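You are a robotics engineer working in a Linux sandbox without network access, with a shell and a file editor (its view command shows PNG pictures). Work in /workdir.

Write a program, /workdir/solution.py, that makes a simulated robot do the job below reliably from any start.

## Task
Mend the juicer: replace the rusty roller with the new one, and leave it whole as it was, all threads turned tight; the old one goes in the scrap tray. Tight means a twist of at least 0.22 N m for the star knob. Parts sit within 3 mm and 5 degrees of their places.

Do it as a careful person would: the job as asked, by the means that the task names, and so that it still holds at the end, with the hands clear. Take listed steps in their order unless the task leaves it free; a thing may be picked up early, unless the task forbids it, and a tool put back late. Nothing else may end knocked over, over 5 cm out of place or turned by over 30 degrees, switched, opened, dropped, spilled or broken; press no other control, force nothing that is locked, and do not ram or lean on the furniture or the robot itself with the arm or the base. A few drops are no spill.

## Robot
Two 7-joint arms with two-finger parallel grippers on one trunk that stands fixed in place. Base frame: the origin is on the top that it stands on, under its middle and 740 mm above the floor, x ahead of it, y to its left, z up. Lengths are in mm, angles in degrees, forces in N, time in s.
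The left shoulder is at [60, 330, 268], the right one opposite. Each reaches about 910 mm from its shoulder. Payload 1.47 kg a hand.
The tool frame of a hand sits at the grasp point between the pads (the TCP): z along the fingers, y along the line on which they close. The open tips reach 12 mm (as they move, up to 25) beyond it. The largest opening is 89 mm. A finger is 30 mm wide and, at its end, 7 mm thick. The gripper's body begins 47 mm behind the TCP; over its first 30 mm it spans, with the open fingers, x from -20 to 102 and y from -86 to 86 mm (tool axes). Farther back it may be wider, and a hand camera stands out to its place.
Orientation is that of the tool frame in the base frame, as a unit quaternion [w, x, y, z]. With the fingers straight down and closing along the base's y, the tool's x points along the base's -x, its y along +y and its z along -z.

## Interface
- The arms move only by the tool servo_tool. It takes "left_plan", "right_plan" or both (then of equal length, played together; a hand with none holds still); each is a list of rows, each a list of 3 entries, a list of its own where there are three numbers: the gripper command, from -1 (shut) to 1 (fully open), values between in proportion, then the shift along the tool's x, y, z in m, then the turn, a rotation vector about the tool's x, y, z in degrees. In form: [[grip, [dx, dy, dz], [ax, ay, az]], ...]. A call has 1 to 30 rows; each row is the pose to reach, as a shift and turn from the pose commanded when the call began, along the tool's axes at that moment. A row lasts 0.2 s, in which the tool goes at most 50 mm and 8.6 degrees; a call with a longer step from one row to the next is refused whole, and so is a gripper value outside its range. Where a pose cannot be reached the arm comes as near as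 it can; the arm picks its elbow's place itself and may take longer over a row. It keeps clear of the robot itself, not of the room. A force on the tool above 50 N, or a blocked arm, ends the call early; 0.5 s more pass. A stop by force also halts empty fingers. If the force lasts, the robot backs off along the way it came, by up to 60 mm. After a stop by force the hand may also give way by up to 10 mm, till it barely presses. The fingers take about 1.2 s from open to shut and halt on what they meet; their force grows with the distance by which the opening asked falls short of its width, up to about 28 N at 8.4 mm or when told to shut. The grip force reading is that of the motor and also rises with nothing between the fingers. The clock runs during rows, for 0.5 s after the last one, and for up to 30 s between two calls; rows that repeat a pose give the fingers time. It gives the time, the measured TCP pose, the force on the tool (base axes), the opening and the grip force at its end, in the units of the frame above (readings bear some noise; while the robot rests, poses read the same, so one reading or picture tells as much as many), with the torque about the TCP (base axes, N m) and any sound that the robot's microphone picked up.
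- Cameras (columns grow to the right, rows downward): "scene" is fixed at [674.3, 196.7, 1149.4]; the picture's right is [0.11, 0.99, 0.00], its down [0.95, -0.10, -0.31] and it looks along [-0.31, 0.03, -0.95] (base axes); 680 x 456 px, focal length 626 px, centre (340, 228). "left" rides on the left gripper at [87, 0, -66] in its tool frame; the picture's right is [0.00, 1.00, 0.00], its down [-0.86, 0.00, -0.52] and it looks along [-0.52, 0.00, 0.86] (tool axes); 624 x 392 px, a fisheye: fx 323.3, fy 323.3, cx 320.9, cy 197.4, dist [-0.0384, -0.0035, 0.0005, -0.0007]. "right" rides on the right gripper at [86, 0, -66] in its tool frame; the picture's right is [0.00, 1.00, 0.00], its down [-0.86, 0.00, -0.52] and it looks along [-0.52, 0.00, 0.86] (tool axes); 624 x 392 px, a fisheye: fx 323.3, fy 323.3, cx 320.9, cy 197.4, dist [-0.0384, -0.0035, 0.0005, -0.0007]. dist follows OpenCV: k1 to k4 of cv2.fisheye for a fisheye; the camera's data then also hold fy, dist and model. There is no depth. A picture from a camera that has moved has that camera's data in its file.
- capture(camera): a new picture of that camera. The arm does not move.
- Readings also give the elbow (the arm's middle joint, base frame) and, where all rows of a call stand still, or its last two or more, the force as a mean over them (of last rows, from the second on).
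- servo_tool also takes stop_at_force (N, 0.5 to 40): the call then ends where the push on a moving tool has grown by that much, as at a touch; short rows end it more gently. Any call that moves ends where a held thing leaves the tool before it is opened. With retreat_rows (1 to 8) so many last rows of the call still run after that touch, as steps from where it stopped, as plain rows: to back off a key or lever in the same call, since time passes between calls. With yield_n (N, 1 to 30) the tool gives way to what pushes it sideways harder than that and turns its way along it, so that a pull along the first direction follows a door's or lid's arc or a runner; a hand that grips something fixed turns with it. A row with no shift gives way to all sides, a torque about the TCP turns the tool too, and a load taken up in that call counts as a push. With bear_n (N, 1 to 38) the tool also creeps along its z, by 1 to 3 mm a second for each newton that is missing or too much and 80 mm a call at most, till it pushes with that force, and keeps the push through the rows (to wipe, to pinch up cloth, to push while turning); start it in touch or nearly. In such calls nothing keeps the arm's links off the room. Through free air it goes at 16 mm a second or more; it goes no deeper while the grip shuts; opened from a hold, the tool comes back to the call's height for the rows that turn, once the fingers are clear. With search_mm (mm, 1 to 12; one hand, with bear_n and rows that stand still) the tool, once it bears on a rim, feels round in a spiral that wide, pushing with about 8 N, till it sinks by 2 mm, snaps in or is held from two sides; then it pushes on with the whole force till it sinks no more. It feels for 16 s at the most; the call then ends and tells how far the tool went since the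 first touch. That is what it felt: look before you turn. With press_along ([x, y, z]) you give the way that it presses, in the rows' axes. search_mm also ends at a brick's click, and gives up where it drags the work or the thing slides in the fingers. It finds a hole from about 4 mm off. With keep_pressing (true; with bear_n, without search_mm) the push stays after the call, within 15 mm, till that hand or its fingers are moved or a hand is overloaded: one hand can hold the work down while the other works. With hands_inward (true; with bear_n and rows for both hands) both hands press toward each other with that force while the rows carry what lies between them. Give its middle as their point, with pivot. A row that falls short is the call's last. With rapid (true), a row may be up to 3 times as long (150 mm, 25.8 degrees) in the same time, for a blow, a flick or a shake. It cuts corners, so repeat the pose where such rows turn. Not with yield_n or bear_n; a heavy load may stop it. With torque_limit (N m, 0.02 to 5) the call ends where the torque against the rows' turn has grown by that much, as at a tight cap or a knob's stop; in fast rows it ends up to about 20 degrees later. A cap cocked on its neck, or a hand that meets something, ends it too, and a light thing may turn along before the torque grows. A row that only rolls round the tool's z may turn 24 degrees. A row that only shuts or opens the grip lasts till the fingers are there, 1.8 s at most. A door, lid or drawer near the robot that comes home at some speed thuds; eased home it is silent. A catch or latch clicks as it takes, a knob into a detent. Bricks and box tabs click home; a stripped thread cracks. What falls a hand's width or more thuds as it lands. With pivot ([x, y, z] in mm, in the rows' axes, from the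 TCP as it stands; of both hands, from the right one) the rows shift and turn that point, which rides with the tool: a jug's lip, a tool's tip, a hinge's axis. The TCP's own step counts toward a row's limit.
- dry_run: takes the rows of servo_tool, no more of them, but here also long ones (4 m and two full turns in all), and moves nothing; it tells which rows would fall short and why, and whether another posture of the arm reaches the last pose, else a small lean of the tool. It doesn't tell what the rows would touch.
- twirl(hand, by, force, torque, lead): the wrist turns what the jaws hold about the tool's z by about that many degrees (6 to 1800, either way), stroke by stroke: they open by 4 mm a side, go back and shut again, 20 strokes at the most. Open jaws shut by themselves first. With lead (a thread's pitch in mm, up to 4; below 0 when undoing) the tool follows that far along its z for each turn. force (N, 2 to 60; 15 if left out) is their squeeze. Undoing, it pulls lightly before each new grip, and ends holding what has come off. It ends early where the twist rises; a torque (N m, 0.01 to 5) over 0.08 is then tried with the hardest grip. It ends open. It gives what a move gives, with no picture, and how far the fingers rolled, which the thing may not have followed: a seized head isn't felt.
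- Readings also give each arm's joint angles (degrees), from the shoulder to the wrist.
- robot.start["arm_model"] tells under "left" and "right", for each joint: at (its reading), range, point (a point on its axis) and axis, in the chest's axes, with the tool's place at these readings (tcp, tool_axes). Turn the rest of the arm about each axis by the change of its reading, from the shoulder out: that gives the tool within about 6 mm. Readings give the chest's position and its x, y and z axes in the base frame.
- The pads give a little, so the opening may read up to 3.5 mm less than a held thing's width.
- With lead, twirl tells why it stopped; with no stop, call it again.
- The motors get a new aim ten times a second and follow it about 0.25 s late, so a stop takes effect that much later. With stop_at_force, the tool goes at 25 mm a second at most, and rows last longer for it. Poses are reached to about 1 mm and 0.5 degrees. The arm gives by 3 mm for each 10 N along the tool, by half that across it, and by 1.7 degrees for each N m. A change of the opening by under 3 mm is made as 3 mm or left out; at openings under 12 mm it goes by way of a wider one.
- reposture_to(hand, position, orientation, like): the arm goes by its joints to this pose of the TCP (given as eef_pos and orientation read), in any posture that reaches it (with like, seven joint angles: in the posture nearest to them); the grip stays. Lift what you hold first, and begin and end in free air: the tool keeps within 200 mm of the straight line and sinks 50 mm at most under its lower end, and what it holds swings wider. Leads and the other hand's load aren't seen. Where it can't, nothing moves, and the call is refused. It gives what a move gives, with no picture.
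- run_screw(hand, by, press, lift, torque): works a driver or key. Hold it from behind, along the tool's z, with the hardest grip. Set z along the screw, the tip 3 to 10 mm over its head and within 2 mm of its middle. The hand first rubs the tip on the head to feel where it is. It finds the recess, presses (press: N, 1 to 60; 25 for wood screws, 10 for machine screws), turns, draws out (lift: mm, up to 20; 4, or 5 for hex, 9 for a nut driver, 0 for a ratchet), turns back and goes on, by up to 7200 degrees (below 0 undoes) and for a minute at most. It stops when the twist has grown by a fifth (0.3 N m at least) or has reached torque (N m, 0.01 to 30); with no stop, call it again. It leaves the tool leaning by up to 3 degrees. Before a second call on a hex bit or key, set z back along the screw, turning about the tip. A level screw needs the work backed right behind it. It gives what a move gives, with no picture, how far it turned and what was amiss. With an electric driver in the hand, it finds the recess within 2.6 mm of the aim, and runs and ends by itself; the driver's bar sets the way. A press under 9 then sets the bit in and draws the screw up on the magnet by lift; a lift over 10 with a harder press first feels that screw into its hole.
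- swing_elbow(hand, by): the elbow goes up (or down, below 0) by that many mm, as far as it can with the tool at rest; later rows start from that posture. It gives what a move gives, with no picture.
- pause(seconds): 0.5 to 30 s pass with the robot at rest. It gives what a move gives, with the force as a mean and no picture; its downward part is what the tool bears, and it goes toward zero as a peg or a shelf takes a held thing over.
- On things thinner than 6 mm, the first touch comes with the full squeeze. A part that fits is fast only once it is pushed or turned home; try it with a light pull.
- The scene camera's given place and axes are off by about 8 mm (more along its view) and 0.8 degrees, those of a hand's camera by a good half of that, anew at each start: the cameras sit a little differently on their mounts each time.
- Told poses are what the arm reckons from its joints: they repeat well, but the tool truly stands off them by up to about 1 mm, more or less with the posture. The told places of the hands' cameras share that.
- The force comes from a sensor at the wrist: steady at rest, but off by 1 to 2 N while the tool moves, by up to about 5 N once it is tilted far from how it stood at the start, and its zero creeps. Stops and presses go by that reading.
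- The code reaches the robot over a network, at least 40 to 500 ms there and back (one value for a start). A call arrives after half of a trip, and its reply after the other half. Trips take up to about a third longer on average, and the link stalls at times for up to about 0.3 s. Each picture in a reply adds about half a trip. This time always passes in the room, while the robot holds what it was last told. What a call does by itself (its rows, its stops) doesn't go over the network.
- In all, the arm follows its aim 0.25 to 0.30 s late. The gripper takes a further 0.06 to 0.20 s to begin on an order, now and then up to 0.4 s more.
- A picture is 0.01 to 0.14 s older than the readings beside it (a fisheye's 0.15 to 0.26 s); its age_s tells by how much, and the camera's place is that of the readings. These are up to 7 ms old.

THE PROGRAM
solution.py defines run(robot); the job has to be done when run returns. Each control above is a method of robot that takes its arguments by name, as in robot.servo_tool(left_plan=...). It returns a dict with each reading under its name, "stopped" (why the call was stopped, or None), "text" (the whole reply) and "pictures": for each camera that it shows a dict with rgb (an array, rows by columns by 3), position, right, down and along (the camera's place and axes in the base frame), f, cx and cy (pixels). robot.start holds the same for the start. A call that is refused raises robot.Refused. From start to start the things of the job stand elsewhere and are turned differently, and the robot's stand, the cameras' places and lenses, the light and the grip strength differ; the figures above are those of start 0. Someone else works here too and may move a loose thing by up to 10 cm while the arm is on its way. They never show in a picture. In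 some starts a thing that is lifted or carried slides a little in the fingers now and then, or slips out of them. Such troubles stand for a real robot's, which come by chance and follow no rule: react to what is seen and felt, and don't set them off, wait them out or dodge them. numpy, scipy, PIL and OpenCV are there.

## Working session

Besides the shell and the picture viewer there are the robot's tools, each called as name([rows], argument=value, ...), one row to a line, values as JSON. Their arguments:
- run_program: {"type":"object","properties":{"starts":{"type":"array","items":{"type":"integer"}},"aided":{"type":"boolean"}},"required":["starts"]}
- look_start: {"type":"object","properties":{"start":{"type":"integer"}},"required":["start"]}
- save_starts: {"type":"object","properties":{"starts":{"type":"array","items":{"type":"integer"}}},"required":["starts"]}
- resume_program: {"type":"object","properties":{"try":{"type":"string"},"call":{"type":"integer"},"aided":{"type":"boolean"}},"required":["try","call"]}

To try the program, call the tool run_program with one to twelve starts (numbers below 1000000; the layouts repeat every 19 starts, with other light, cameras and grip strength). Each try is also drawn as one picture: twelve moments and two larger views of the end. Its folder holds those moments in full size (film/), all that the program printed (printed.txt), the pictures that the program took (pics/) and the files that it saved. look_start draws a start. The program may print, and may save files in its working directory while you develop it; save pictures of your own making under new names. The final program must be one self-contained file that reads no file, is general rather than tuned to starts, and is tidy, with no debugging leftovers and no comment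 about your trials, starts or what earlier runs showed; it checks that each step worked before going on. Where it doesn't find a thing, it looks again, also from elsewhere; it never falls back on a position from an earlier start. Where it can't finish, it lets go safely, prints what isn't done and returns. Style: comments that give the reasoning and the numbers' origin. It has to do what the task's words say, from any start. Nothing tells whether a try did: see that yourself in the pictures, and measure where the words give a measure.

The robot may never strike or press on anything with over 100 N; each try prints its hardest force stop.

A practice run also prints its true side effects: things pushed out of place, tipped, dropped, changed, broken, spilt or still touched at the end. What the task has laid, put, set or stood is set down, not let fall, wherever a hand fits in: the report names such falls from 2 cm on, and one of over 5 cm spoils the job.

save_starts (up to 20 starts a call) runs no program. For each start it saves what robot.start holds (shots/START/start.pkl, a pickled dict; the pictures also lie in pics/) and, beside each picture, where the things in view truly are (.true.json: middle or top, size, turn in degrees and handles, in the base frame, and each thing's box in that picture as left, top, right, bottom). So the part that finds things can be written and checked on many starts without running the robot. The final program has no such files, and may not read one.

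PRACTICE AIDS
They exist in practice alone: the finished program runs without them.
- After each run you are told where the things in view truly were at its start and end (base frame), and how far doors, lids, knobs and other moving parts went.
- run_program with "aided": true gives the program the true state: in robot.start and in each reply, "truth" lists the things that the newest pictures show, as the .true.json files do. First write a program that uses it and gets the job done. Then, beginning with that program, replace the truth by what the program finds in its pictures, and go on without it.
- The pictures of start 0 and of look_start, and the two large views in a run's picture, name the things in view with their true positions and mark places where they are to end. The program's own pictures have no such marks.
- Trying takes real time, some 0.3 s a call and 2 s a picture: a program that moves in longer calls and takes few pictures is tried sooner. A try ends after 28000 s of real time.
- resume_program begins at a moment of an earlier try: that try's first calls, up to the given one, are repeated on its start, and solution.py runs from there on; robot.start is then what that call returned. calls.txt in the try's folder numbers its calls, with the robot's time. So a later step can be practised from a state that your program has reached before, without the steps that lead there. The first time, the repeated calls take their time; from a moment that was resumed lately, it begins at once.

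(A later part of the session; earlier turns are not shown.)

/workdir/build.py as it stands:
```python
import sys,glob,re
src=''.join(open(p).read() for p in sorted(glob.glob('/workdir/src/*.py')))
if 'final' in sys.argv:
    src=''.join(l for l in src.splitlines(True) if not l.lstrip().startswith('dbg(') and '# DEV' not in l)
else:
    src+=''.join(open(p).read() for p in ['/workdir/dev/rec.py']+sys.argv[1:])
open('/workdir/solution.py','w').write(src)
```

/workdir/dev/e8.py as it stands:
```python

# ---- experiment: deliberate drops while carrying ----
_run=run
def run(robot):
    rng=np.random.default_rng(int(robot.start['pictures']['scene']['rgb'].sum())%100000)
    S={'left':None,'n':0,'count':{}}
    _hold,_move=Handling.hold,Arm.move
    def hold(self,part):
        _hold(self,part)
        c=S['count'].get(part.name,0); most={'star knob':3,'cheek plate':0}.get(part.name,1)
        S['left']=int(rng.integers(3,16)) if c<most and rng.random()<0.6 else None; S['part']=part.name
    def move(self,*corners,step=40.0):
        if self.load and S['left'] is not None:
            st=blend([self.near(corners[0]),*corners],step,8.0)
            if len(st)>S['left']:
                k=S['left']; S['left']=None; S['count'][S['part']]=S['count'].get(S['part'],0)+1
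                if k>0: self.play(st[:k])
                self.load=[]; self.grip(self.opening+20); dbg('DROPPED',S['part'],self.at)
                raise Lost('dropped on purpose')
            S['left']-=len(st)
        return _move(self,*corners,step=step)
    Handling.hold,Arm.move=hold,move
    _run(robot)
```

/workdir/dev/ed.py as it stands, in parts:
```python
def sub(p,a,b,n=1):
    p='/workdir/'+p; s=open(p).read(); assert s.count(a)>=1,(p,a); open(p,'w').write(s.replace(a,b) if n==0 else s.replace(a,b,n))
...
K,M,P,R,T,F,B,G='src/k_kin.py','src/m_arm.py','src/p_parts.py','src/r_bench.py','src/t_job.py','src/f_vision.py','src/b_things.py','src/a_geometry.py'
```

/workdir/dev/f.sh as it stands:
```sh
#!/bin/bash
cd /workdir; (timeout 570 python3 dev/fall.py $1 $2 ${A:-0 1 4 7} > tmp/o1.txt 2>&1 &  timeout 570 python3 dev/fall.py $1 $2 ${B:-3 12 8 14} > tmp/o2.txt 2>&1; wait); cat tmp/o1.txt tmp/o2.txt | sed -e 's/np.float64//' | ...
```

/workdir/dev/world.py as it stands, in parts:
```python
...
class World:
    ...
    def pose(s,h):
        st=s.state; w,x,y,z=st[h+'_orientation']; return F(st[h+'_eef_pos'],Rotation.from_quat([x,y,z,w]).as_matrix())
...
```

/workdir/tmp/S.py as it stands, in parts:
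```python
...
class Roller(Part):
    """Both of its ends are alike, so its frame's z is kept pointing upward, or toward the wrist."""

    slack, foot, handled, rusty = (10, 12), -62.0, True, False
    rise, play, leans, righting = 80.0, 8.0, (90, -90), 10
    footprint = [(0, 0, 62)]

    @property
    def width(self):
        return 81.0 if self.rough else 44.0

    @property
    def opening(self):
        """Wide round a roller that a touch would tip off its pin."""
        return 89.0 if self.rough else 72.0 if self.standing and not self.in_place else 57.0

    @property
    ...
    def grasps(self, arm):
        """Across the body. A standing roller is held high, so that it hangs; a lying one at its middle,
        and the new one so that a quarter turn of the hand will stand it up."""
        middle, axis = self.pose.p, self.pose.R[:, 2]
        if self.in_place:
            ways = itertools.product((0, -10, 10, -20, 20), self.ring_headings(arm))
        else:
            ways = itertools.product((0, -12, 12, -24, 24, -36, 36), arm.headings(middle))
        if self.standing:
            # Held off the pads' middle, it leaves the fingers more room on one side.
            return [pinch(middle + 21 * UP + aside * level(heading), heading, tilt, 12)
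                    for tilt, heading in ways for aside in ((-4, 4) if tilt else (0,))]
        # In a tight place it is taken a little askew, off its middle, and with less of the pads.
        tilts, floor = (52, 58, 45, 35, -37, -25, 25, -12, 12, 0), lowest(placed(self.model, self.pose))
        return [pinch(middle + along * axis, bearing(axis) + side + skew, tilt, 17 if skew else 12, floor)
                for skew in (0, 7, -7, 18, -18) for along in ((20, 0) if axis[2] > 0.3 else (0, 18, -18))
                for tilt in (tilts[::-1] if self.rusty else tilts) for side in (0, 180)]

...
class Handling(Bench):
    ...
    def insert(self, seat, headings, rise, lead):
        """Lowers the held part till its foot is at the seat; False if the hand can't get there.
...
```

```bash
cd /workdir && cat dev/fall.py && cat tmp/y2.py
```

```text
"""fall.py kind trials layouts... : recovery from physical drops (kind 1 knob, 2 plate, 3 rusty, 4 new)"""
import sys; sys.path.insert(0,'/workdir/dev')
import world as Wd, numpy as np, time, copy, os
from world import S,F,World,Job,LOG
kind,N=int(sys.argv[1]),int(sys.argv[2]); seed=int(os.environ.get('SEED',0)); only=os.environ.get('ONLY')
bad=tot=0
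for i in map(int,sys.argv[3:]):
    W=Wd.W=World(i,seed*100+i); job=Job(W); W.bind(job); job.survey(); J=W.J
    if kind>1:
        for k in job.knobs: job.take_off(k)
        job.lift_plate()
    if kind>3: job.scrap()
    base=(W,job)
    for n in range(N):
        if only and n!=int(only): continue
        W,job=copy.deepcopy(base); Wd.W=W; rng=W.rng=np.random.default_rng([seed,i,n]); LOG.clear(); W.worst=(1e9,''); t0=W.state['t']; c0=time.time()
        u=rng.uniform(0,1)
        if kind==1:
            p=job.knobs[n%2]; a=W.T[p].p.copy(); b=next(job.free_spots(p)).p if rng.random()<.7 else J((rng.uniform(-200,200),rng.choice([-130,130]),0))
            T=S.upright((a+(b-a)*u)*(1,1,0)+rng.uniform(165,190)*S.UP); step=lambda: job.put_on(p)
        elif kind==2:
            p=job.plate; a=p.home.p; b=W.T[p].p; T=S.upright((a+(b-a)*u)*(1,1,0)+168*S.UP,p.home.yaw+u*S.wrap(W.T[p].yaw-p.home.yaw)); step=job.refit_plate
        elif kind==3:
            p=job.old; a=p.home.p; b=J((-230,20,0)); T=S.hand_pose((a+(b-a)*u)*(1,1,0)+240*S.UP,rng.uniform(0,360),30*u); step=job.scrap; p.grip=F()
        else:
            p=job.new; a=job.old.home.p; b=W.T[p].p; T=S.hand_pose((a+(b-a)*u)*(1,1,0)+230*S.UP,rng.uniform(0,360),rng.uniform(0,5)); step=job.fit_new_roller; p.grip=F()
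        W.T[p]=W.fall(p,T,1.0 if kind==1 else 0.3,0.06); p.lose(T.p); q=J.local(W.T[p].p); ax=J.R.T@W.T[p].R[:,2]
        try: job.insist(step); res='ok'
        except S.Trouble as e: res=f'FAILED {e}'
        tot+=1; bad+=res!='ok'
        if res!='ok' or W.worst[0]<0 or Wd.V or len(LOG)>2: print(i,n,q,ax,res,f"t={W.state['t']-t0:.0f} cpu={time.time()-c0:.0f} tr={len(LOG)}",W.worst if W.worst[0]<0 else '','' if np.linalg.norm(J.local(W.T[p].p)-q)<1 or res=='ok' else f'now {J.local(W.T[p].p)} {J.R.T@W.T[p].R[:,2]}',flush=True)
print('failed',bad,'of',tot)
import sys; sys.path.insert(0,'/workdir/dev')
import world as Wd, numpy as np, collections, itertools
from world import S,F,World,Job
cases=[(1,(52,-83,22),(.9,-.5,0)),(1,(3.1,-92.5,32.4),(.4,.8,.3)),(4,(-216.2,-.9,39),(.8,-.5,.4)),(3,(-85.5,156.7,22),(.1,1,0)),(3,(-140.4,65.1,22),(-.2,-1,0)),(3,(-144.9,75.7,34.7),(.5,-.8,.4)),(3,(-51.3,115.4,22),(.3,-1,0)),(3,(-21.9,107.6,32.7),(.2,-.9,.3)),(12,(-8.7,-68.5,22),(1,-.2,0)),(14,(-324.1,32.5,40.7),(-.3,.9,.4)),(14,(-225.5,-61,22),(-1,.1,0)),(14,(-113,-90.1,22),(-.5,.9,0)),(14,(-118.9,-90.4,22),(0,-1,0)),(14,(-137.8,55.6,35.4),(-.4,-.8,.4)),(1,(106.8,-98.1,22),(-.7,.7,0)),(1,(-1.4,-114.5,22),(.6,.8,0)),(1,(18.2,-75.9,22),(.9,.3,0)),(1,(38,-86.9,22),(-.9,.3,0))]
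jobs={}
def count(job,goals,opening,rise=50):
    arm=job.arm; ob=job.solids(); goals=[g for g,x in zip(goals,arm.gaps(goals,ob,opening,[])) if x>=2.5]; sp=[g for g in goals if arm.spans([g])]
    return f'{len(goals)}/{len(sp)}/{len(list(itertools.islice(arm.approaches(sp[:60],rise,ob,opening),3)))}'
for i,q,ax in cases:
    if i not in jobs:
        W=Wd.W=World(i); job=Job(W); W.bind(job); job.survey()
        for k in job.knobs: k.pose=None
        job.plate.pose=None; jobs[i]=(W,job)
    W,job=jobs[i]; p=job.old; p.pose=W.J*S.pointing(q,ax); m,a=p.pose.p,p.pose.R[:,2]; b=S.bearing(a)
    T=(0,15,-15,30,-30,45,-38,58); fl=S.lowest(S.placed(p.model,p.pose))
    body=[S.pinch(m+al*a,b+s+sk,t,17,fl) for al in (0,15,-15,30,-30,40,-40) for t in T for s in (0,180) for sk in (0,15,-15)]
    pin=[S.stance(m+e*55*a-S.hand_pose((0,0,0),b+s+sk,t)((x,0,z)),b+s+sk,t) for e in (1,-1) for t in T for s in (0,180) for sk in (0,25,-25,50,-50) for x,z in ((0,17),(9,19),(-9,19))]
    print(i,q,ax,'body',count(job,body,54),'pin',count(job,pin,30),flush=True)
```

```bash
cd /workdir && cat dev/ed.py && cat > tmp/p1.py <<'EOF'
import sys; sys.path.insert(0,'/workdir/dev')
from ed import *
sub(P,"""    rise, play, leans, righting = 80.0, 8.0, (90, -90), 10
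""","""    play, leans, righting = 8.0, (90, -90), 10
""")
sub(P,"""        return 89.0 if self.rough else 72.0 if self.standing and not self.in_place else 57.0
""","""        return 89.0 if self.rough else 55.0 if not self.standing else 57.0 if self.in_place else 72.0

    @property
    def rise(self):
        return 50.0 if self.pose is not None and self.pose.R[2, 2] < 0.5 else 80.0
""")
sub(P,"""for along in ((20, 0) if axis[2] > 0.3 else (0, 18, -18))""","""for along in ((20, 0, -15) if axis[2] > 0.3 else (0, 18, -18))""")
EOF
python3 tmp/p1.py && python3 build.py && A="1 4" B="3 14" dev/f.sh 3 12
```

```text
def sub(p,a,b,n=1):
    p='/workdir/'+p; s=open(p).read(); assert s.count(a)>=1,(p,a); open(p,'w').write(s.replace(a,b) if n==0 else s.replace(a,b,n))
def span(p,a,b,new):
    """replace from a (inclusive) to b (exclusive)"""
    p='/workdir/'+p; s=open(p).read(); i=s.index(a); j=s.index(b,i+1) if b else len(s); open(p,'w').write(s[:i]+new+s[j:])
K,M,P,R,T,F,B,G='src/k_kin.py','src/m_arm.py','src/p_parts.py','src/r_bench.py','src/t_job.py','src/f_vision.py','src/b_things.py','src/a_geometry.py'
1 2 [-588. 506.4 22. ] [0.8 0.6 0. ] FAILED the rusty roller was not found t=1332 cpu=38 tr=9 
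4 1 [-143.5 -46.6 22. ] [0.3 1. 0. ] ok t=163 cpu=3 tr=0 ((-2.7), 'hand reach_for/go_above/travel/move/play') 
failed 1 of 24
3 10 [-140.4 65.1 22.1] [-0.2 -1. 0. ] FAILED the rusty roller is out of reach t=365 cpu=7 tr=9 
3 11 [-144.9 75.7 34.7] [ 0.5 -0.8 0.4] FAILED the rusty roller is out of reach t=362 cpu=6 tr=9 
14 2 [-324.1 32.5 40.7] [-0.3 0.9 0.4] FAILED the rusty roller is out of reach t=327 cpu=22 tr=9 
14 3 [-225.5 -61. 22. ] [-1. 0.1 0. ] FAILED the rusty roller is out of reach t=350 cpu=6 tr=9 
14 4 [-113. -90.1 22.1] [-0.5 0.9 0. ] FAILED the rusty roller is out of reach t=400 cpu=6 tr=9 
14 7 [-118.9 -90.4 22.1] [ 0. -1. 0.] FAILED the rusty roller is out of reach t=398 cpu=6 tr=9 
failed 6 of 24
```

```bash
cd /workdir && python3 build.py dev/e8.py && cat dev/tr.sh dev/st.sh dev/trc.sh && ls
```

```text
#!/bin/bash
# tr.sh RUN : trace without the robot calls
grep -v '^  #' /workdir/runs/$1/trace.txt | grep -v '^stroke' | sed -e 's/array//g' -e 's/np.float64//g' | tr -s ' ' | cut -c1-${W:-210}
#!/bin/bash
# st.sh RUN 'from regex' 'to regex'
/workdir/dev/tr.sh $1 | awk -v a="$2" -v b="$3" '$0~a{p=1} p&&b!=""&&$0~b{exit} p' | sed -e 's/\[ /[/g' -e 's/ \]/]/g' -e 's/ ,/,/g' -e 's/\([0-9]\.[0-9][0-9]\)[0-9]*/\1/g' -e 's/^locate //' | uniq
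#!/bin/bash
# trc.sh RUN from to : calls in a range
awk -v a=$2 -v b=$3 '/^  #/{n=substr($1,2)+0} n>=a&&n<=b' /workdir/runs/$1/trace.txt | sed -e 's/ q=\[[^]]*\]//' -e "s/{'stop_at_force': \([0-9.]*\)}/f\1/" -e 's/array//g' -e 's/np.float64//g' -e 's/stopped in row \([0-9]*\) ([a-z]* hand)/\1/' | tr -s ' ' | cut -c1-${W:-230}
MUJOCO_LOG.TXT
build.py
dev
pics
runs
shots
solution.py
src
start0
tmp
trace.txt
```

run_program(starts=[19,20,22,23,25,27,31,33], aided=true)

```text
start 19: the program ran to its end; ended at 1006 s after 540 calls; force stops 0; side effects: none; picture: runs/024_start19/film.png
truly, at the start (base frame, mm): roller middle [354.0, 250.0, 82.0], turned 45.0 degrees; roller middle [591.0, 459.0, 62.0], turned 37.0 degrees; roller middle [341.0, 295.0, 82.0], turned 45.0 degrees; green cheek plate middle [356.0, 280.0, 145.0], turned 45.0 degrees; star knob middle [301.0, 216.0, 145.0], turned 45.0 degrees; star knob middle [420.0, 335.0, 145.0], turned 45.0 degrees; rusty roller middle [387.0, 283.0, 82.0], turned 45.0 degrees; cane scrap top [163.0, 106.0, 4.0], turned 45.0 degrees; leaflet middle [232.0, 577.0, 133.0], turned 35.0 degrees
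truly, at the end (base frame, mm): roller middle [354.0, 250.0, 82.0], turned 45.0 degrees; roller middle [386.0, 283.0, 82.0], turned 39.0 degrees; roller middle [341.0, 295.0, 82.0], turned 45.0 degrees; green cheek plate middle [356.0, 280.0, 145.0], turned 45.0 degrees; star knob middle [301.0, 216.0, 145.0], turned 133.0 degrees; star knob middle [420.0, 335.0, 145.0], turned 20.0 degrees; rusty roller middle [156.0, 101.0, 26.0], turned 135.0 degrees; cane scrap top [163.0, 106.0, 4.0], turned 45.0 degrees; scrap tray middle [163.0, 106.0, 18.0], turned 45.0 degrees
The juicer is mended, and the rusty roller is in the scrap tray.

start 20: the program ran to its end; ended at 1450 s after 810 calls; force stops 0; side effects: none; picture: runs/024_start20/film.png
truly, at the start (base frame, mm): roller middle [247.0, 281.0, 82.0], turned -135.0 degrees; roller middle [-17.0, 216.0, 62.0], turned -91.0 degrees; roller middle [259.0, 235.0, 82.0], turned -135.0 degrees; green cheek plate middle [245.0, 250.0, 145.0], turned -135.0 degrees; star knob middle [300.0, 314.0, 145.0], turned -135.0 degrees; star knob middle [181.0, 195.0, 145.0], turned -135.0 degrees; rusty roller middle [214.0, 248.0, 82.0], turned -135.0 degrees; cane scrap top [438.0, 424.0, 4.0], turned -135.0 degrees; leaflet middle [492.0, 93.0, 133.0], turned -140.0 degrees; scrap tray middle [438.0, 424.0, 18.0], turned -135.0 degrees
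truly, at the end (base frame, mm): roller middle [247.0, 281.0, 82.0], turned -135.0 degrees; roller middle [214.0, 248.0, 82.0], turned 50.0 degrees; roller middle [259.0, 236.0, 82.0], turned -135.0 degrees; green cheek plate middle [245.0, 250.0, 145.0], turned -135.0 degrees; star knob middle [300.0, 314.0, 145.0], turned -118.0 degrees; star knob middle [181.0, 195.0, 145.0], turned -138.0 degrees; rusty roller middle [434.0, 426.0, 26.0], turned 135.0 degrees; cane scrap top [438.0, 424.0, 4.0], turned -135.0 degrees; scrap tray middle [438.0, 424.0, 18.0], turned -135.0 degrees; leaflet middle [492.0, 93.0, 133.0], turned -140.0 degrees
The juicer is mended, and the rusty roller is in the scrap tray.

start 22: the program ran to its end; ended at 1531 s after 763 calls; force stops 0; side effects: none; picture: runs/024_start22/film.png
truly, at the start (base frame, mm): roller middle [318.0, 285.0, 82.0], turned 45.0 degrees; roller middle [178.0, 429.0, 62.0], turned -94.0 degrees; roller middle [306.0, 330.0, 82.0], turned 45.0 degrees; green cheek plate middle [321.0, 316.0, 145.0], turned 45.0 degrees; star knob middle [266.0, 252.0, 145.0], turned 45.0 degrees; star knob middle [385.0, 371.0, 145.0], turned 45.0 degrees; rusty roller middle [352.0, 318.0, 82.0], turned 45.0 degrees; cane scrap top [127.0, 141.0, 4.0], turned 45.0 degrees; leaflet middle [23.0, 574.0, 133.0], turned 44.0 degrees
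truly, at the end (base frame, mm): roller middle [318.0, 285.0, 82.0], turned 46.0 degrees; roller middle [351.0, 318.0, 82.0], turned 60.0 degrees; roller middle [306.0, 330.0, 82.0], turned 45.0 degrees; green cheek plate middle [321.0, 316.0, 145.0], turned 45.0 degrees; star knob middle [266.0, 252.0, 145.0], turned 94.0 degrees; star knob middle [385.0, 371.0, 145.0], turned 141.0 degrees; rusty roller middle [130.0, 143.0, 26.0], turned 135.0 degrees; cane scrap top [127.0, 141.0, 4.0], turned 45.0 degrees; scrap tray middle [127.0, 141.0, 18.0], turned 45.0 degrees
The juicer is mended, and the rusty roller is in the scrap tray.

start 23: the program ran to its end; ended at 1094 s after 603 calls; force stops 0; side effects: none; picture: runs/024_start23/film.png
truly, at the start (base frame, mm): roller middle [285.0, -318.0, 82.0], turned -45.0 degrees; roller middle [478.0, -310.0, 62.0], turned -65.0 degrees; roller middle [330.0, -306.0, 82.0], turned -45.0 degrees; green cheek plate middle [316.0, -321.0, 145.0], turned -45.0 degrees; star knob middle [252.0, -266.0, 145.0], turned -45.0 degrees; star knob middle [370.0, -385.0, 145.0], turned -45.0 degrees; rusty roller middle [318.0, -352.0, 82.0], turned -45.0 degrees; cane scrap top [141.0, -127.0, 4.0], turned -45.0 degrees; leaflet middle [625.0, -125.0, 133.0], turned -54.0 degrees
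truly, at the end (base frame, mm): roller middle [284.0, -318.0, 82.0], turned -45.0 degrees; roller middle [318.0, -351.0, 82.0], turned -142.0 degrees; roller middle [330.0, -306.0, 82.0], turned -45.0 degrees; green cheek plate middle [316.0, -321.0, 145.0], turned -45.0 degrees; star knob middle [252.0, -266.0, 145.0], turned 153.0 degrees; star knob middle [370.0, -385.0, 145.0], turned 161.0 degrees; rusty roller middle [137.0, -123.0, 26.0], turned 45.0 degrees; cane scrap top [142.0, -128.0, 4.0], turned -45.0 degrees; scrap tray middle [142.0, -128.0, 18.0], turned -45.0 degrees
The juicer is mended, and the rusty roller is in the scrap tray.

start 25: the program ran to its end; ended at 3344 s after 1814 calls; force stops 0; side effects: cane roller worn was dropped, not set down; picture: runs/024_start25/film.png
truly, at the start (base frame, mm): roller middle [285.0, -318.0, 82.0], turned -45.0 degrees; roller middle [396.0, -570.0, 62.0], turned -64.0 degrees; roller middle [330.0, -306.0, 82.0], turned -45.0 degrees; green cheek plate middle [316.0, -321.0, 145.0], turned -45.0 degrees; star knob middle [252.0, -266.0, 145.0], turned -45.0 degrees; star knob middle [370.0, -385.0, 145.0], turned -45.0 degrees; rusty roller middle [318.0, -352.0, 82.0], turned -45.0 degrees; cane scrap top [141.0, -127.0, 4.0], turned -45.0 degrees
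truly, at the end (base frame, mm): roller middle [285.0, -318.0, 82.0], turned -45.0 degrees; roller middle [318.0, -352.0, 82.0], turned -103.0 degrees; roller middle [330.0, -306.0, 82.0], turned -45.0 degrees; green cheek plate middle [315.0, -321.0, 145.0], turned -45.0 degrees; star knob middle [334.0, 50.0, 17.0], turned 77.0 degrees; star knob middle [281.0, -637.0, 14.0], turned 180.0 degrees; rusty roller middle [126.0, -96.0, 26.0], turned -130.0 degrees; cane scrap top [125.0, -96.0, 4.0], turned -41.0 degrees; scrap tray middle [125.0, -96.0, 18.0], turned -41.0 degrees
Stopped, because the star knob was not found. Not done: tightening the first star knob; tightening the second star knob; seeing that the rusty roller is still in the tray.

start 27: the program crashed; ended at 2214 s after 966 calls; force stops 0; side effects: none; picture: runs/024_start27/film.png
truly, at the start (base frame, mm): roller middle [285.0, -318.0, 82.0], turned -45.0 degrees; roller middle [567.0, -385.0, 22.0], turned 135.0 degrees; roller middle [330.0, -306.0, 82.0], turned -45.0 degrees; green cheek plate middle [316.0, -321.0, 145.0], turned -45.0 degrees; star knob middle [252.0, -266.0, 145.0], turned -45.0 degrees; star knob middle [370.0, -385.0, 145.0], turned -45.0 degrees; rusty roller middle [318.0, -352.0, 82.0], turned -45.0 degrees; cane scrap top [141.0, -127.0, 4.0], turned -45.0 degrees; leaflet middle [532.0, -162.0, 133.0], turned -28.0 degrees
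truly, at the end (base frame, mm): 
Traceback (most recent call last):
  File "solution.py", line 2118, in run
    job.insist(step)
    ~~~~~~~~~~^^^^^^
  File "solution.py", line 2069, in insist
    return step()
  File "solution.py", line 2093, in <lambda>
    ("tightening the second star knob", lambda: self.screw_on(second)),
                                                ~~~~~~~~~~~~~^^^^^^^^
  File "solution.py", line 1880, in screw_on
    self.put_on(knob)
    ~~~~~~~~~~~^^^^^^
  File "solution.py", line 1865, in put_on
    self.stand_up(knob)
    ~~~~~~~~~~~~~^^^^^^
  File "solution.py", line 1840, in stand_up
    self.take(knob)
    ~~~~~~~~~^^^^^^
  File "solution.py", line 1573, in take
    raise Stuck(part)
<run_path>.Stuck: the star knob is out of reach

During handling of the above exception, another exception occurred:

Traceback (most recent call last):
  File "solution.py", line 2192, in run
    _run(robot)
    ~~~~^^^^^^^
  File "solution.py", line 2120, in run
    job.give_up(trouble)
    ~~~~~~~~~~~^^^^^^^^^
  File "solution.py", line 2100, in give_up
    self.recover(trouble)
    ~~~~~~~~~~~~^^^^^^^^^
  File "solution.py", line 1768, in recover
    trouble.part.lose(trouble.part.pose.p)
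                      ^^^^^^^^^^^^^^^^^^^
AttributeError: 'NoneType' object has no attribute 'p'

start 31: the program ran to its end; ended at 42 s after 15 calls; force stops 0; side effects: none; picture: runs/024_start31/film.png
truly, at the start (base frame, mm): roller middle [318.0, 281.0, 82.0], turned -135.0 degrees; roller middle [67.0, 148.0, 62.0], turned 141.0 degrees; roller middle [330.0, 236.0, 82.0], turned -135.0 degrees; green cheek plate middle [316.0, 250.0, 145.0], turned -135.0 degrees; star knob middle [370.0, 314.0, 145.0], turned -135.0 degrees; star knob middle [252.0, 195.0, 145.0], turned -135.0 degrees; rusty roller middle [285.0, 248.0, 82.0], turned -135.0 degrees; cane scrap top [509.0, 424.0, 4.0], turned -135.0 degrees; scrap tray middle [509.0, 424.0, 18.0], turned -135.0 degrees; leaflet middle [600.0, 78.0, 133.0], turned -126.0 degrees
truly, at the end (base frame, mm): roller middle [318.0, 281.0, 82.0], turned -135.0 degrees; roller middle [67.0, 148.0, 62.0], turned 141.0 degrees; roller middle [330.0, 236.0, 82.0], turned -135.0 degrees; green cheek plate middle [316.0, 250.0, 145.0], turned -135.0 degrees; star knob middle [370.0, 314.0, 145.0], turned -135.0 degrees; star knob middle [252.0, 195.0, 145.0], turned -135.0 degrees; rusty roller middle [285.0, 248.0, 82.0], turned -135.0 degrees; cane scrap top [509.0, 424.0, 4.0], turned -135.0 degrees
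Stopped, because the juicer could not be measured. Not done: finding the juicer and its parts; taking off the first star knob; taking off the second star knob; lifting off the cheek plate; putting the rusty roller in the scrap tray; fitting the new roller; putting the cheek plate back; tightening the first star knob; tightening the second star knob; seeing that the rusty roller is still in the tray.

start 33: the program ran to its end; ended at 1096 s after 687 calls; force stops 0; side effects: none; picture: runs/024_start33/film.png
truly, at the start (base frame, mm): roller middle [285.0, -318.0, 82.0], turned -45.0 degrees; roller middle [210.0, -416.0, 62.0], turned -98.0 degrees; roller middle [330.0, -306.0, 82.0], turned -45.0 degrees; green cheek plate middle [316.0, -321.0, 145.0], turned -45.0 degrees; star knob middle [252.0, -266.0, 145.0], turned -45.0 degrees; star knob middle [370.0, -385.0, 145.0], turned -45.0 degrees; rusty roller middle [318.0, -352.0, 82.0], turned -45.0 degrees; cane scrap top [141.0, -127.0, 4.0], turned -45.0 degrees; leaflet middle [516.0, -65.0, 133.0], turned -27.0 degrees; scrap tray middle [141.0, -127.0, 18.0], turned -45.0 degrees
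truly, at the end (base frame, mm): roller middle [285.0, -318.0, 82.0], turned -45.0 degrees; roller middle [319.0, -352.0, 82.0], turned 60.0 degrees; roller middle [330.0, -306.0, 82.0], turned -45.0 degrees; green cheek plate middle [443.0, -251.0, 22.0], turned -45.0 degrees; star knob middle [156.0, -323.0, 17.0], turned -158.0 degrees; star knob middle [324.0, -538.0, 14.0], turned 156.0 degrees; rusty roller middle [110.0, -93.0, 26.0], turned 38.0 degrees; cane scrap top [112.0, -91.0, 4.0], turned -53.0 degrees; scrap tray middle [112.0, -91.0, 18.0], turned -53.0 degrees
Stopped, because a move through free air ended early (fell short). Not done: putting the cheek plate back; tightening the first star knob; tightening the second star knob; seeing that the rusty roller is still in the tray.
```

```bash
cd /workdir && dev/trc.sh 024_start31 0 30 | head -50; ls runs/024_start31/pics | head -20
```

```text
STEP finding the juicer and its parts
 #2 t=5.5 park_idle/travel/move/move r n=20 p=[ 264.9 -210.1 419.4] h=24.0 ti=0.1 F=[ 0. -0.2 -0.2] T=[0.02 0. 0. ] op=0.0 gf=22.3
 #3 t=8.1 park_idle/travel/move/move r n=10 p=[ 252.6 -278. 329.3] h=-15.1 ti=0.0 F=[-0.1 -0.2 0.1] T=[ 0.02 -0.03 0.01] op=0.0 gf=22.5
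TROUBLE the juicer could not be measured ['survey']
 #4 t=10.8 recover/feel l n=6 f25.0 p=[337.4 366.5 384. ] h=-179.9 ti=0.0 F=[ 0.05 -0.02 -0.16] T=[0. 0.01 0.01] op=88.8 gf=0.0
 #6 t=13.2 park_idle/travel/move/move r n=5 p=[ 260.2 -330.5 330.2] h=-30.0 ti=-0.1 F=[ 0. -0.1 0.1] T=[ 0.03 0.01 -0.01] op=0.0 gf=22.6
TROUBLE the juicer could not be measured ['survey']
 #7 t=15.9 recover/feel l n=6 f25.0 p=[337.3 366.3 404.2] h=-179.9 ti=0.0 F=[-0.07 -0.06 -0.29] T=[ 0. 0.01 -0.01] op=88.8 gf=0.0
TROUBLE the juicer could not be measured ['survey']
 #8 t=19.4 recover/feel l n=6 f25.0 p=[337. 366.5 423.9] h=-179.9 ti=0.0 F=[ 0.13 -0.08 -0.26] T=[-0.01 0.03 0. ] op=88.8 gf=0.1
TROUBLE the juicer could not be measured ['survey']
 #9 t=22.8 recover/feel l n=6 f25.0 p=[337. 366.2 444.4] h=-179.9 ti=0.0 F=[-0.17 -0.2 -0.12] T=[ 0.03 -0.01 -0.01] op=88.8 gf=0.1
TROUBLE the juicer could not be measured ['survey']
 #10 t=26.3 recover/feel l n=6 f25.0 p=[337.1 366.3 463.7] h=-179.9 ti=0.0 F=[-0.01 -0.17 -0.02] T=[0.04 0. 0. ] op=88.8 gf=0.0
TROUBLE the juicer could not be measured ['survey']
 #11 t=29.8 recover/feel l n=6 f25.0 p=[337.2 365.9 484.5] h=-179.9 ti=0.0 F=[ 0.03 0.01 -0.2 ] T=[0. 0.01 0. ] op=88.8 gf=0.0
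TROUBLE the juicer could not be measured ['survey']
 #12 t=33.4 recover/feel l n=6 f25.0 p=[337.4 366.4 504.4] h=-179.9 ti=0.0 F=[-0.09 -0.32 -0.07] T=[ 0.05 -0.01 0. ] op=88.8 gf=0.0
TROUBLE the juicer could not be measured ['survey']
 #13 t=37.0 recover/feel l n=6 f25.0 p=[337.3 366. 524.2] h=-179.9 ti=0.0 F=[ 0.22 -0.09 0.14] T=[0.01 0.04 0. ] op=88.8 gf=0.1
TROUBLE the juicer could not be measured ['survey']
 #14 t=40.5 give_up/recover/feel l n=6 f25.0 p=[336.8 366.7 543.8] h=-179.9 ti=0.0 F=[ 0.08 -0.14 0.12] T=[0.03 0.01 0. ] op=88.8 gf=0.1
 #15 t=42.3 give_up/recover/feel l n=6 f25.0 p=[337.1 366.5 564.3] h=-179.9 ti=0.0 F=[ 0.1 0.11 -0.07] T=[-0.01 0.04 0. ] op=88.8 gf=0.1
GAVE UP the juicer could not be measured
000_left.json
000_left.png
000_right.json
000_right.png
000_scene.json
000_scene.png
```

```bash
cd /workdir && for s in 19 20 22 23 25 27 33; do echo "== $s"; dev/tr.sh 024_start$s | grep -E "TROUBLE|DROPPED|GAVE" | cut -c1-170 | uniq -c | head -24; done
```

```text
== 19
      1 DROPPED star knob [407.95 297.54 215. 112.82 -0.06]
      1 TROUBLE dropped on purpose ['<lambda>', 'take_off', 'gather', 'stand_up', 'park', 'go_above', 'travel', 'move']
      1 DROPPED new roller [591.66 458.43 230.83 13.62 0. ]
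      1 TROUBLE dropped on purpose ['fit_new_roller', 'insert', 'go_above', 'travel', 'move']
== 20
      1 DROPPED star knob [309.9 216.1 215. 19.8 -0.01]
      1 TROUBLE dropped on purpose ['<lambda>', 'take_off', 'gather', 'stand_up', 'park', 'go_above', 'travel', 'move']
      1 DROPPED star knob [381.45 216.27 130. 36.88 29.21]
      1 TROUBLE dropped on purpose ['<lambda>', 'take_off', 'gather', 'stand_up', 'park', 'go_above', 'travel', 'move']
      1 TROUBLE the thing slipped out of the fingers ['lift_plate', 'take', 'pick_up', 'lift', 'feel', 'play', 'call']
      1 DROPPED new roller [ -17.92 214.77 187.99 -124.31 -24. ]
      1 TROUBLE dropped on purpose ['fit_new_roller', 'put_down', 'stand_in_block', 'insert', 'go_above', 'travel', 'move']
      1 TROUBLE the thing slipped out of the fingers ['refit_plate', 'insert', 'go_above', 'travel', 'move', 'move', 'play', 'call']
      1 DROPPED star knob [325.06 170.92 181.48 -15.88 0. ]
      1 TROUBLE dropped on purpose ['<lambda>', 'screw_on', 'put_on', 'insert', 'go_above', 'travel', 'move']
      1 TROUBLE the thing slipped out of the fingers ['<lambda>', 'screw_on', 'put_on', 'take', 'pick_up', 'lift', 'feel', 'play', 'call']
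      1 TROUBLE a star knob can't be brought to its stud ['<lambda>', 'screw_on', 'put_on']
== 22
      1 DROPPED star knob [293.15 414.48 215. 68.22 -0.06]
      1 TROUBLE dropped on purpose ['<lambda>', 'take_off', 'gather', 'stand_up', 'park', 'go_above', 'travel', 'move']
      1 DROPPED rusty roller [320.42 294.66 295. 19.19 4.29]
      1 TROUBLE dropped on purpose ['scrap', 'lay_in_tray', 'travel', 'move']
      1 DROPPED new roller [176.52 428.4 214.87 40.25 -12. ]
      1 TROUBLE dropped on purpose ['fit_new_roller', 'insert', 'go_above', 'travel', 'move']
      1 DROPPED star knob [239.63 467.63 241.74 65.56 -20.07]
      1 TROUBLE dropped on purpose ['<lambda>', 'screw_on', 'put_on', 'insert', 'go_above', 'travel', 'move']
      1 DROPPED star knob [507.5 268.76 72.61 58.45 1.85]
      1 TROUBLE dropped on purpose ['<lambda>', 'screw_on', 'put_on', 'stand_up', 'park', 'go_above', 'travel', 'move']
      1 TROUBLE the fingers did not shut on the star knob ['<lambda>', 'screw_on', 'put_on', 'take', 'pick_up']
== 23
      1 DROPPED star knob [ 378.68 -171.37 117.81 26.43 0. ]
      1 TROUBLE dropped on purpose ['<lambda>', 'screw_on', 'put_on', 'insert', 'go_above', 'travel', 'move']
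      1 DROPPED star knob [ 350.72 -103.09 199.52 -8.34 54. ]
      1 TROUBLE dropped on purpose ['<lambda>', 'screw_on', 'put_on', 'stand_up', 'park', 'go_above', 'travel', 'move']
      1 DROPPED star knob [ 267.02 -510.46 117.55 -41.02 0. ]
      1 TROUBLE dropped on purpose ['<lambda>', 'screw_on', 'put_on', 'insert', 'go_above', 'travel', 'move']
== 25
      1 TROUBLE a move through free air ended early (stopped in row 15 (left hand): the arm was blocked (forearm on something outside); the commanded pose is now the measured one
      1 DROPPED star knob [ 296.73 -452.61 196.12 10.21 -0. ]
      1 TROUBLE dropped on purpose ['<lambda>', 'take_off', 'gather', 'stand_up', 'park', 'go_above', 'travel', 'move']
      1 DROPPED rusty roller [ 229.01 -235.37 295. -57.77 10.29]
      1 TROUBLE dropped on purpose ['scrap', 'lay_in_tray', 'travel', 'move']
      2 TROUBLE the thing slipped out of the fingers ['refit_plate', 'insert', 'go_above', 'travel', 'move', 'move', 'play', 'call']
      1 DROPPED star knob [ 325.48 -260.35 215. 15.86 -0.01]
      1 TROUBLE dropped on purpose ['<lambda>', 'screw_on', 'put_on', 'insert', 'go_above', 'travel', 'move']
      1 DROPPED star knob [ 322.21 -181.47 147.36 -13.67 23.08]
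      1 TROUBLE dropped on purpose ['<lambda>', 'screw_on', 'put_on', 'stand_up', 'park', 'go_above', 'travel', 'move']
      1 TROUBLE the thing slipped out of the fingers ['<lambda>', 'screw_on', 'put_on', 'stand_up', 'park', 'go_above', 'travel', 'move', 'move', 'play', 'call']
      6 TROUBLE the star knob was not found ['<lambda>', 'screw_on', 'put_on', 'stand_up', 'seek']
      1 GAVE UP the star knob was not found
== 27
      1 DROPPED star knob [ 310.37 -271.64 215. 107.18 0.11]
      1 TROUBLE dropped on purpose ['<lambda>', 'take_off', 'gather', 'stand_up', 'park', 'go_above', 'travel', 'move']
      1 TROUBLE the thing slipped out of the fingers ['fit_new_roller', 'put_down', 'stand_in_block', 'insert', 'go_above', 'travel', 'move', 'move', 'play', 'call']
      1 DROPPED new roller [ 525.26 -429.81 124.04 13.36 7.01]
      1 TROUBLE dropped on purpose ['fit_new_roller', 'put_down', 'stand_in_block', 'insert', 'go_above', 'travel', 'move']
      1 TROUBLE a star knob can't be brought to its stud ['<lambda>', 'screw_on', 'put_on']
      1 DROPPED star knob [ 389.6 -252.78 244.32 7.03 -12. ]
      1 TROUBLE dropped on purpose ['put_down', 'park', 'go_above', 'travel', 'move']
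      1 TROUBLE the star knob is out of reach ['<lambda>', 'screw_on', 'put_on', 'stand_up', 'take']
      1 DROPPED star knob [ 523.21 -298.05 200.29 -120.16 0. ]
      1 TROUBLE dropped on purpose ['<lambda>', 'screw_on', 'put_on', 'stand_up', 'park', 'go_above', 'travel', 'move']
      1 TROUBLE the star knob is out of reach ['<lambda>', 'screw_on', 'put_on', 'take']
      8 TROUBLE the star knob is out of reach ['<lambda>', 'screw_on', 'put_on', 'stand_up', 'take']
== 33
      1 DROPPED star knob [ 260.67 -300.95 215. 129.33 0.03]
      1 TROUBLE dropped on purpose ['<lambda>', 'take_off', 'gather', 'stand_up', 'park', 'go_above', 'travel', 'move']
      1 DROPPED rusty roller [ 272.78 -295.4 295. -66.83 5.14]
      1 TROUBLE dropped on purpose ['scrap', 'lay_in_tray', 'travel', 'move']
      1 TROUBLE the rusty roller did not lie down in the tray ['scrap', 'lay_in_tray']
      3 TROUBLE the hand could not get round the rusty roller ['scrap', 'reach_for']
      1 DROPPED new roller [ 226.9 -405.8 250. -6.42 -12. ]
      1 TROUBLE dropped on purpose ['fit_new_roller', 'insert', 'go_above', 'travel', 'move']
      9 TROUBLE a move through free air ended early (fell short) ['refit_plate', 'gather', 'stand_up', 'take', 'reach_for', 'go_above', 'travel', 'move', 'move']
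      1 GAVE UP a move through free air ended early (fell short)
```

save_starts(starts=[31,25,33,50,69,88,107,44,63,82])

```text
shots/31: start.pkl, pics/000_scene.true.json, pics/000_right.true.json, pics/000_left.true.json
shots/25: start.pkl, pics/000_scene.true.json, pics/000_right.true.json, pics/000_left.true.json
shots/33: start.pkl, pics/000_scene.true.json, pics/000_right.true.json, pics/000_left.true.json
shots/50: start.pkl, pics/000_scene.true.json, pics/000_right.true.json, pics/000_left.true.json
shots/69: start.pkl, pics/000_scene.true.json, pics/000_right.true.json, pics/000_left.true.json
shots/88: start.pkl, pics/000_scene.true.json, pics/000_right.true.json, pics/000_left.true.json
shots/107: start.pkl, pics/000_scene.true.json, pics/000_right.true.json, pics/000_left.true.json
shots/44: start.pkl, pics/000_scene.true.json, pics/000_right.true.json, pics/000_left.true.json
shots/63: start.pkl, pics/000_scene.true.json, pics/000_right.true.json, pics/000_left.true.json
shots/82: start.pkl, pics/000_scene.true.json, pics/000_right.true.json, pics/000_left.true.json
```

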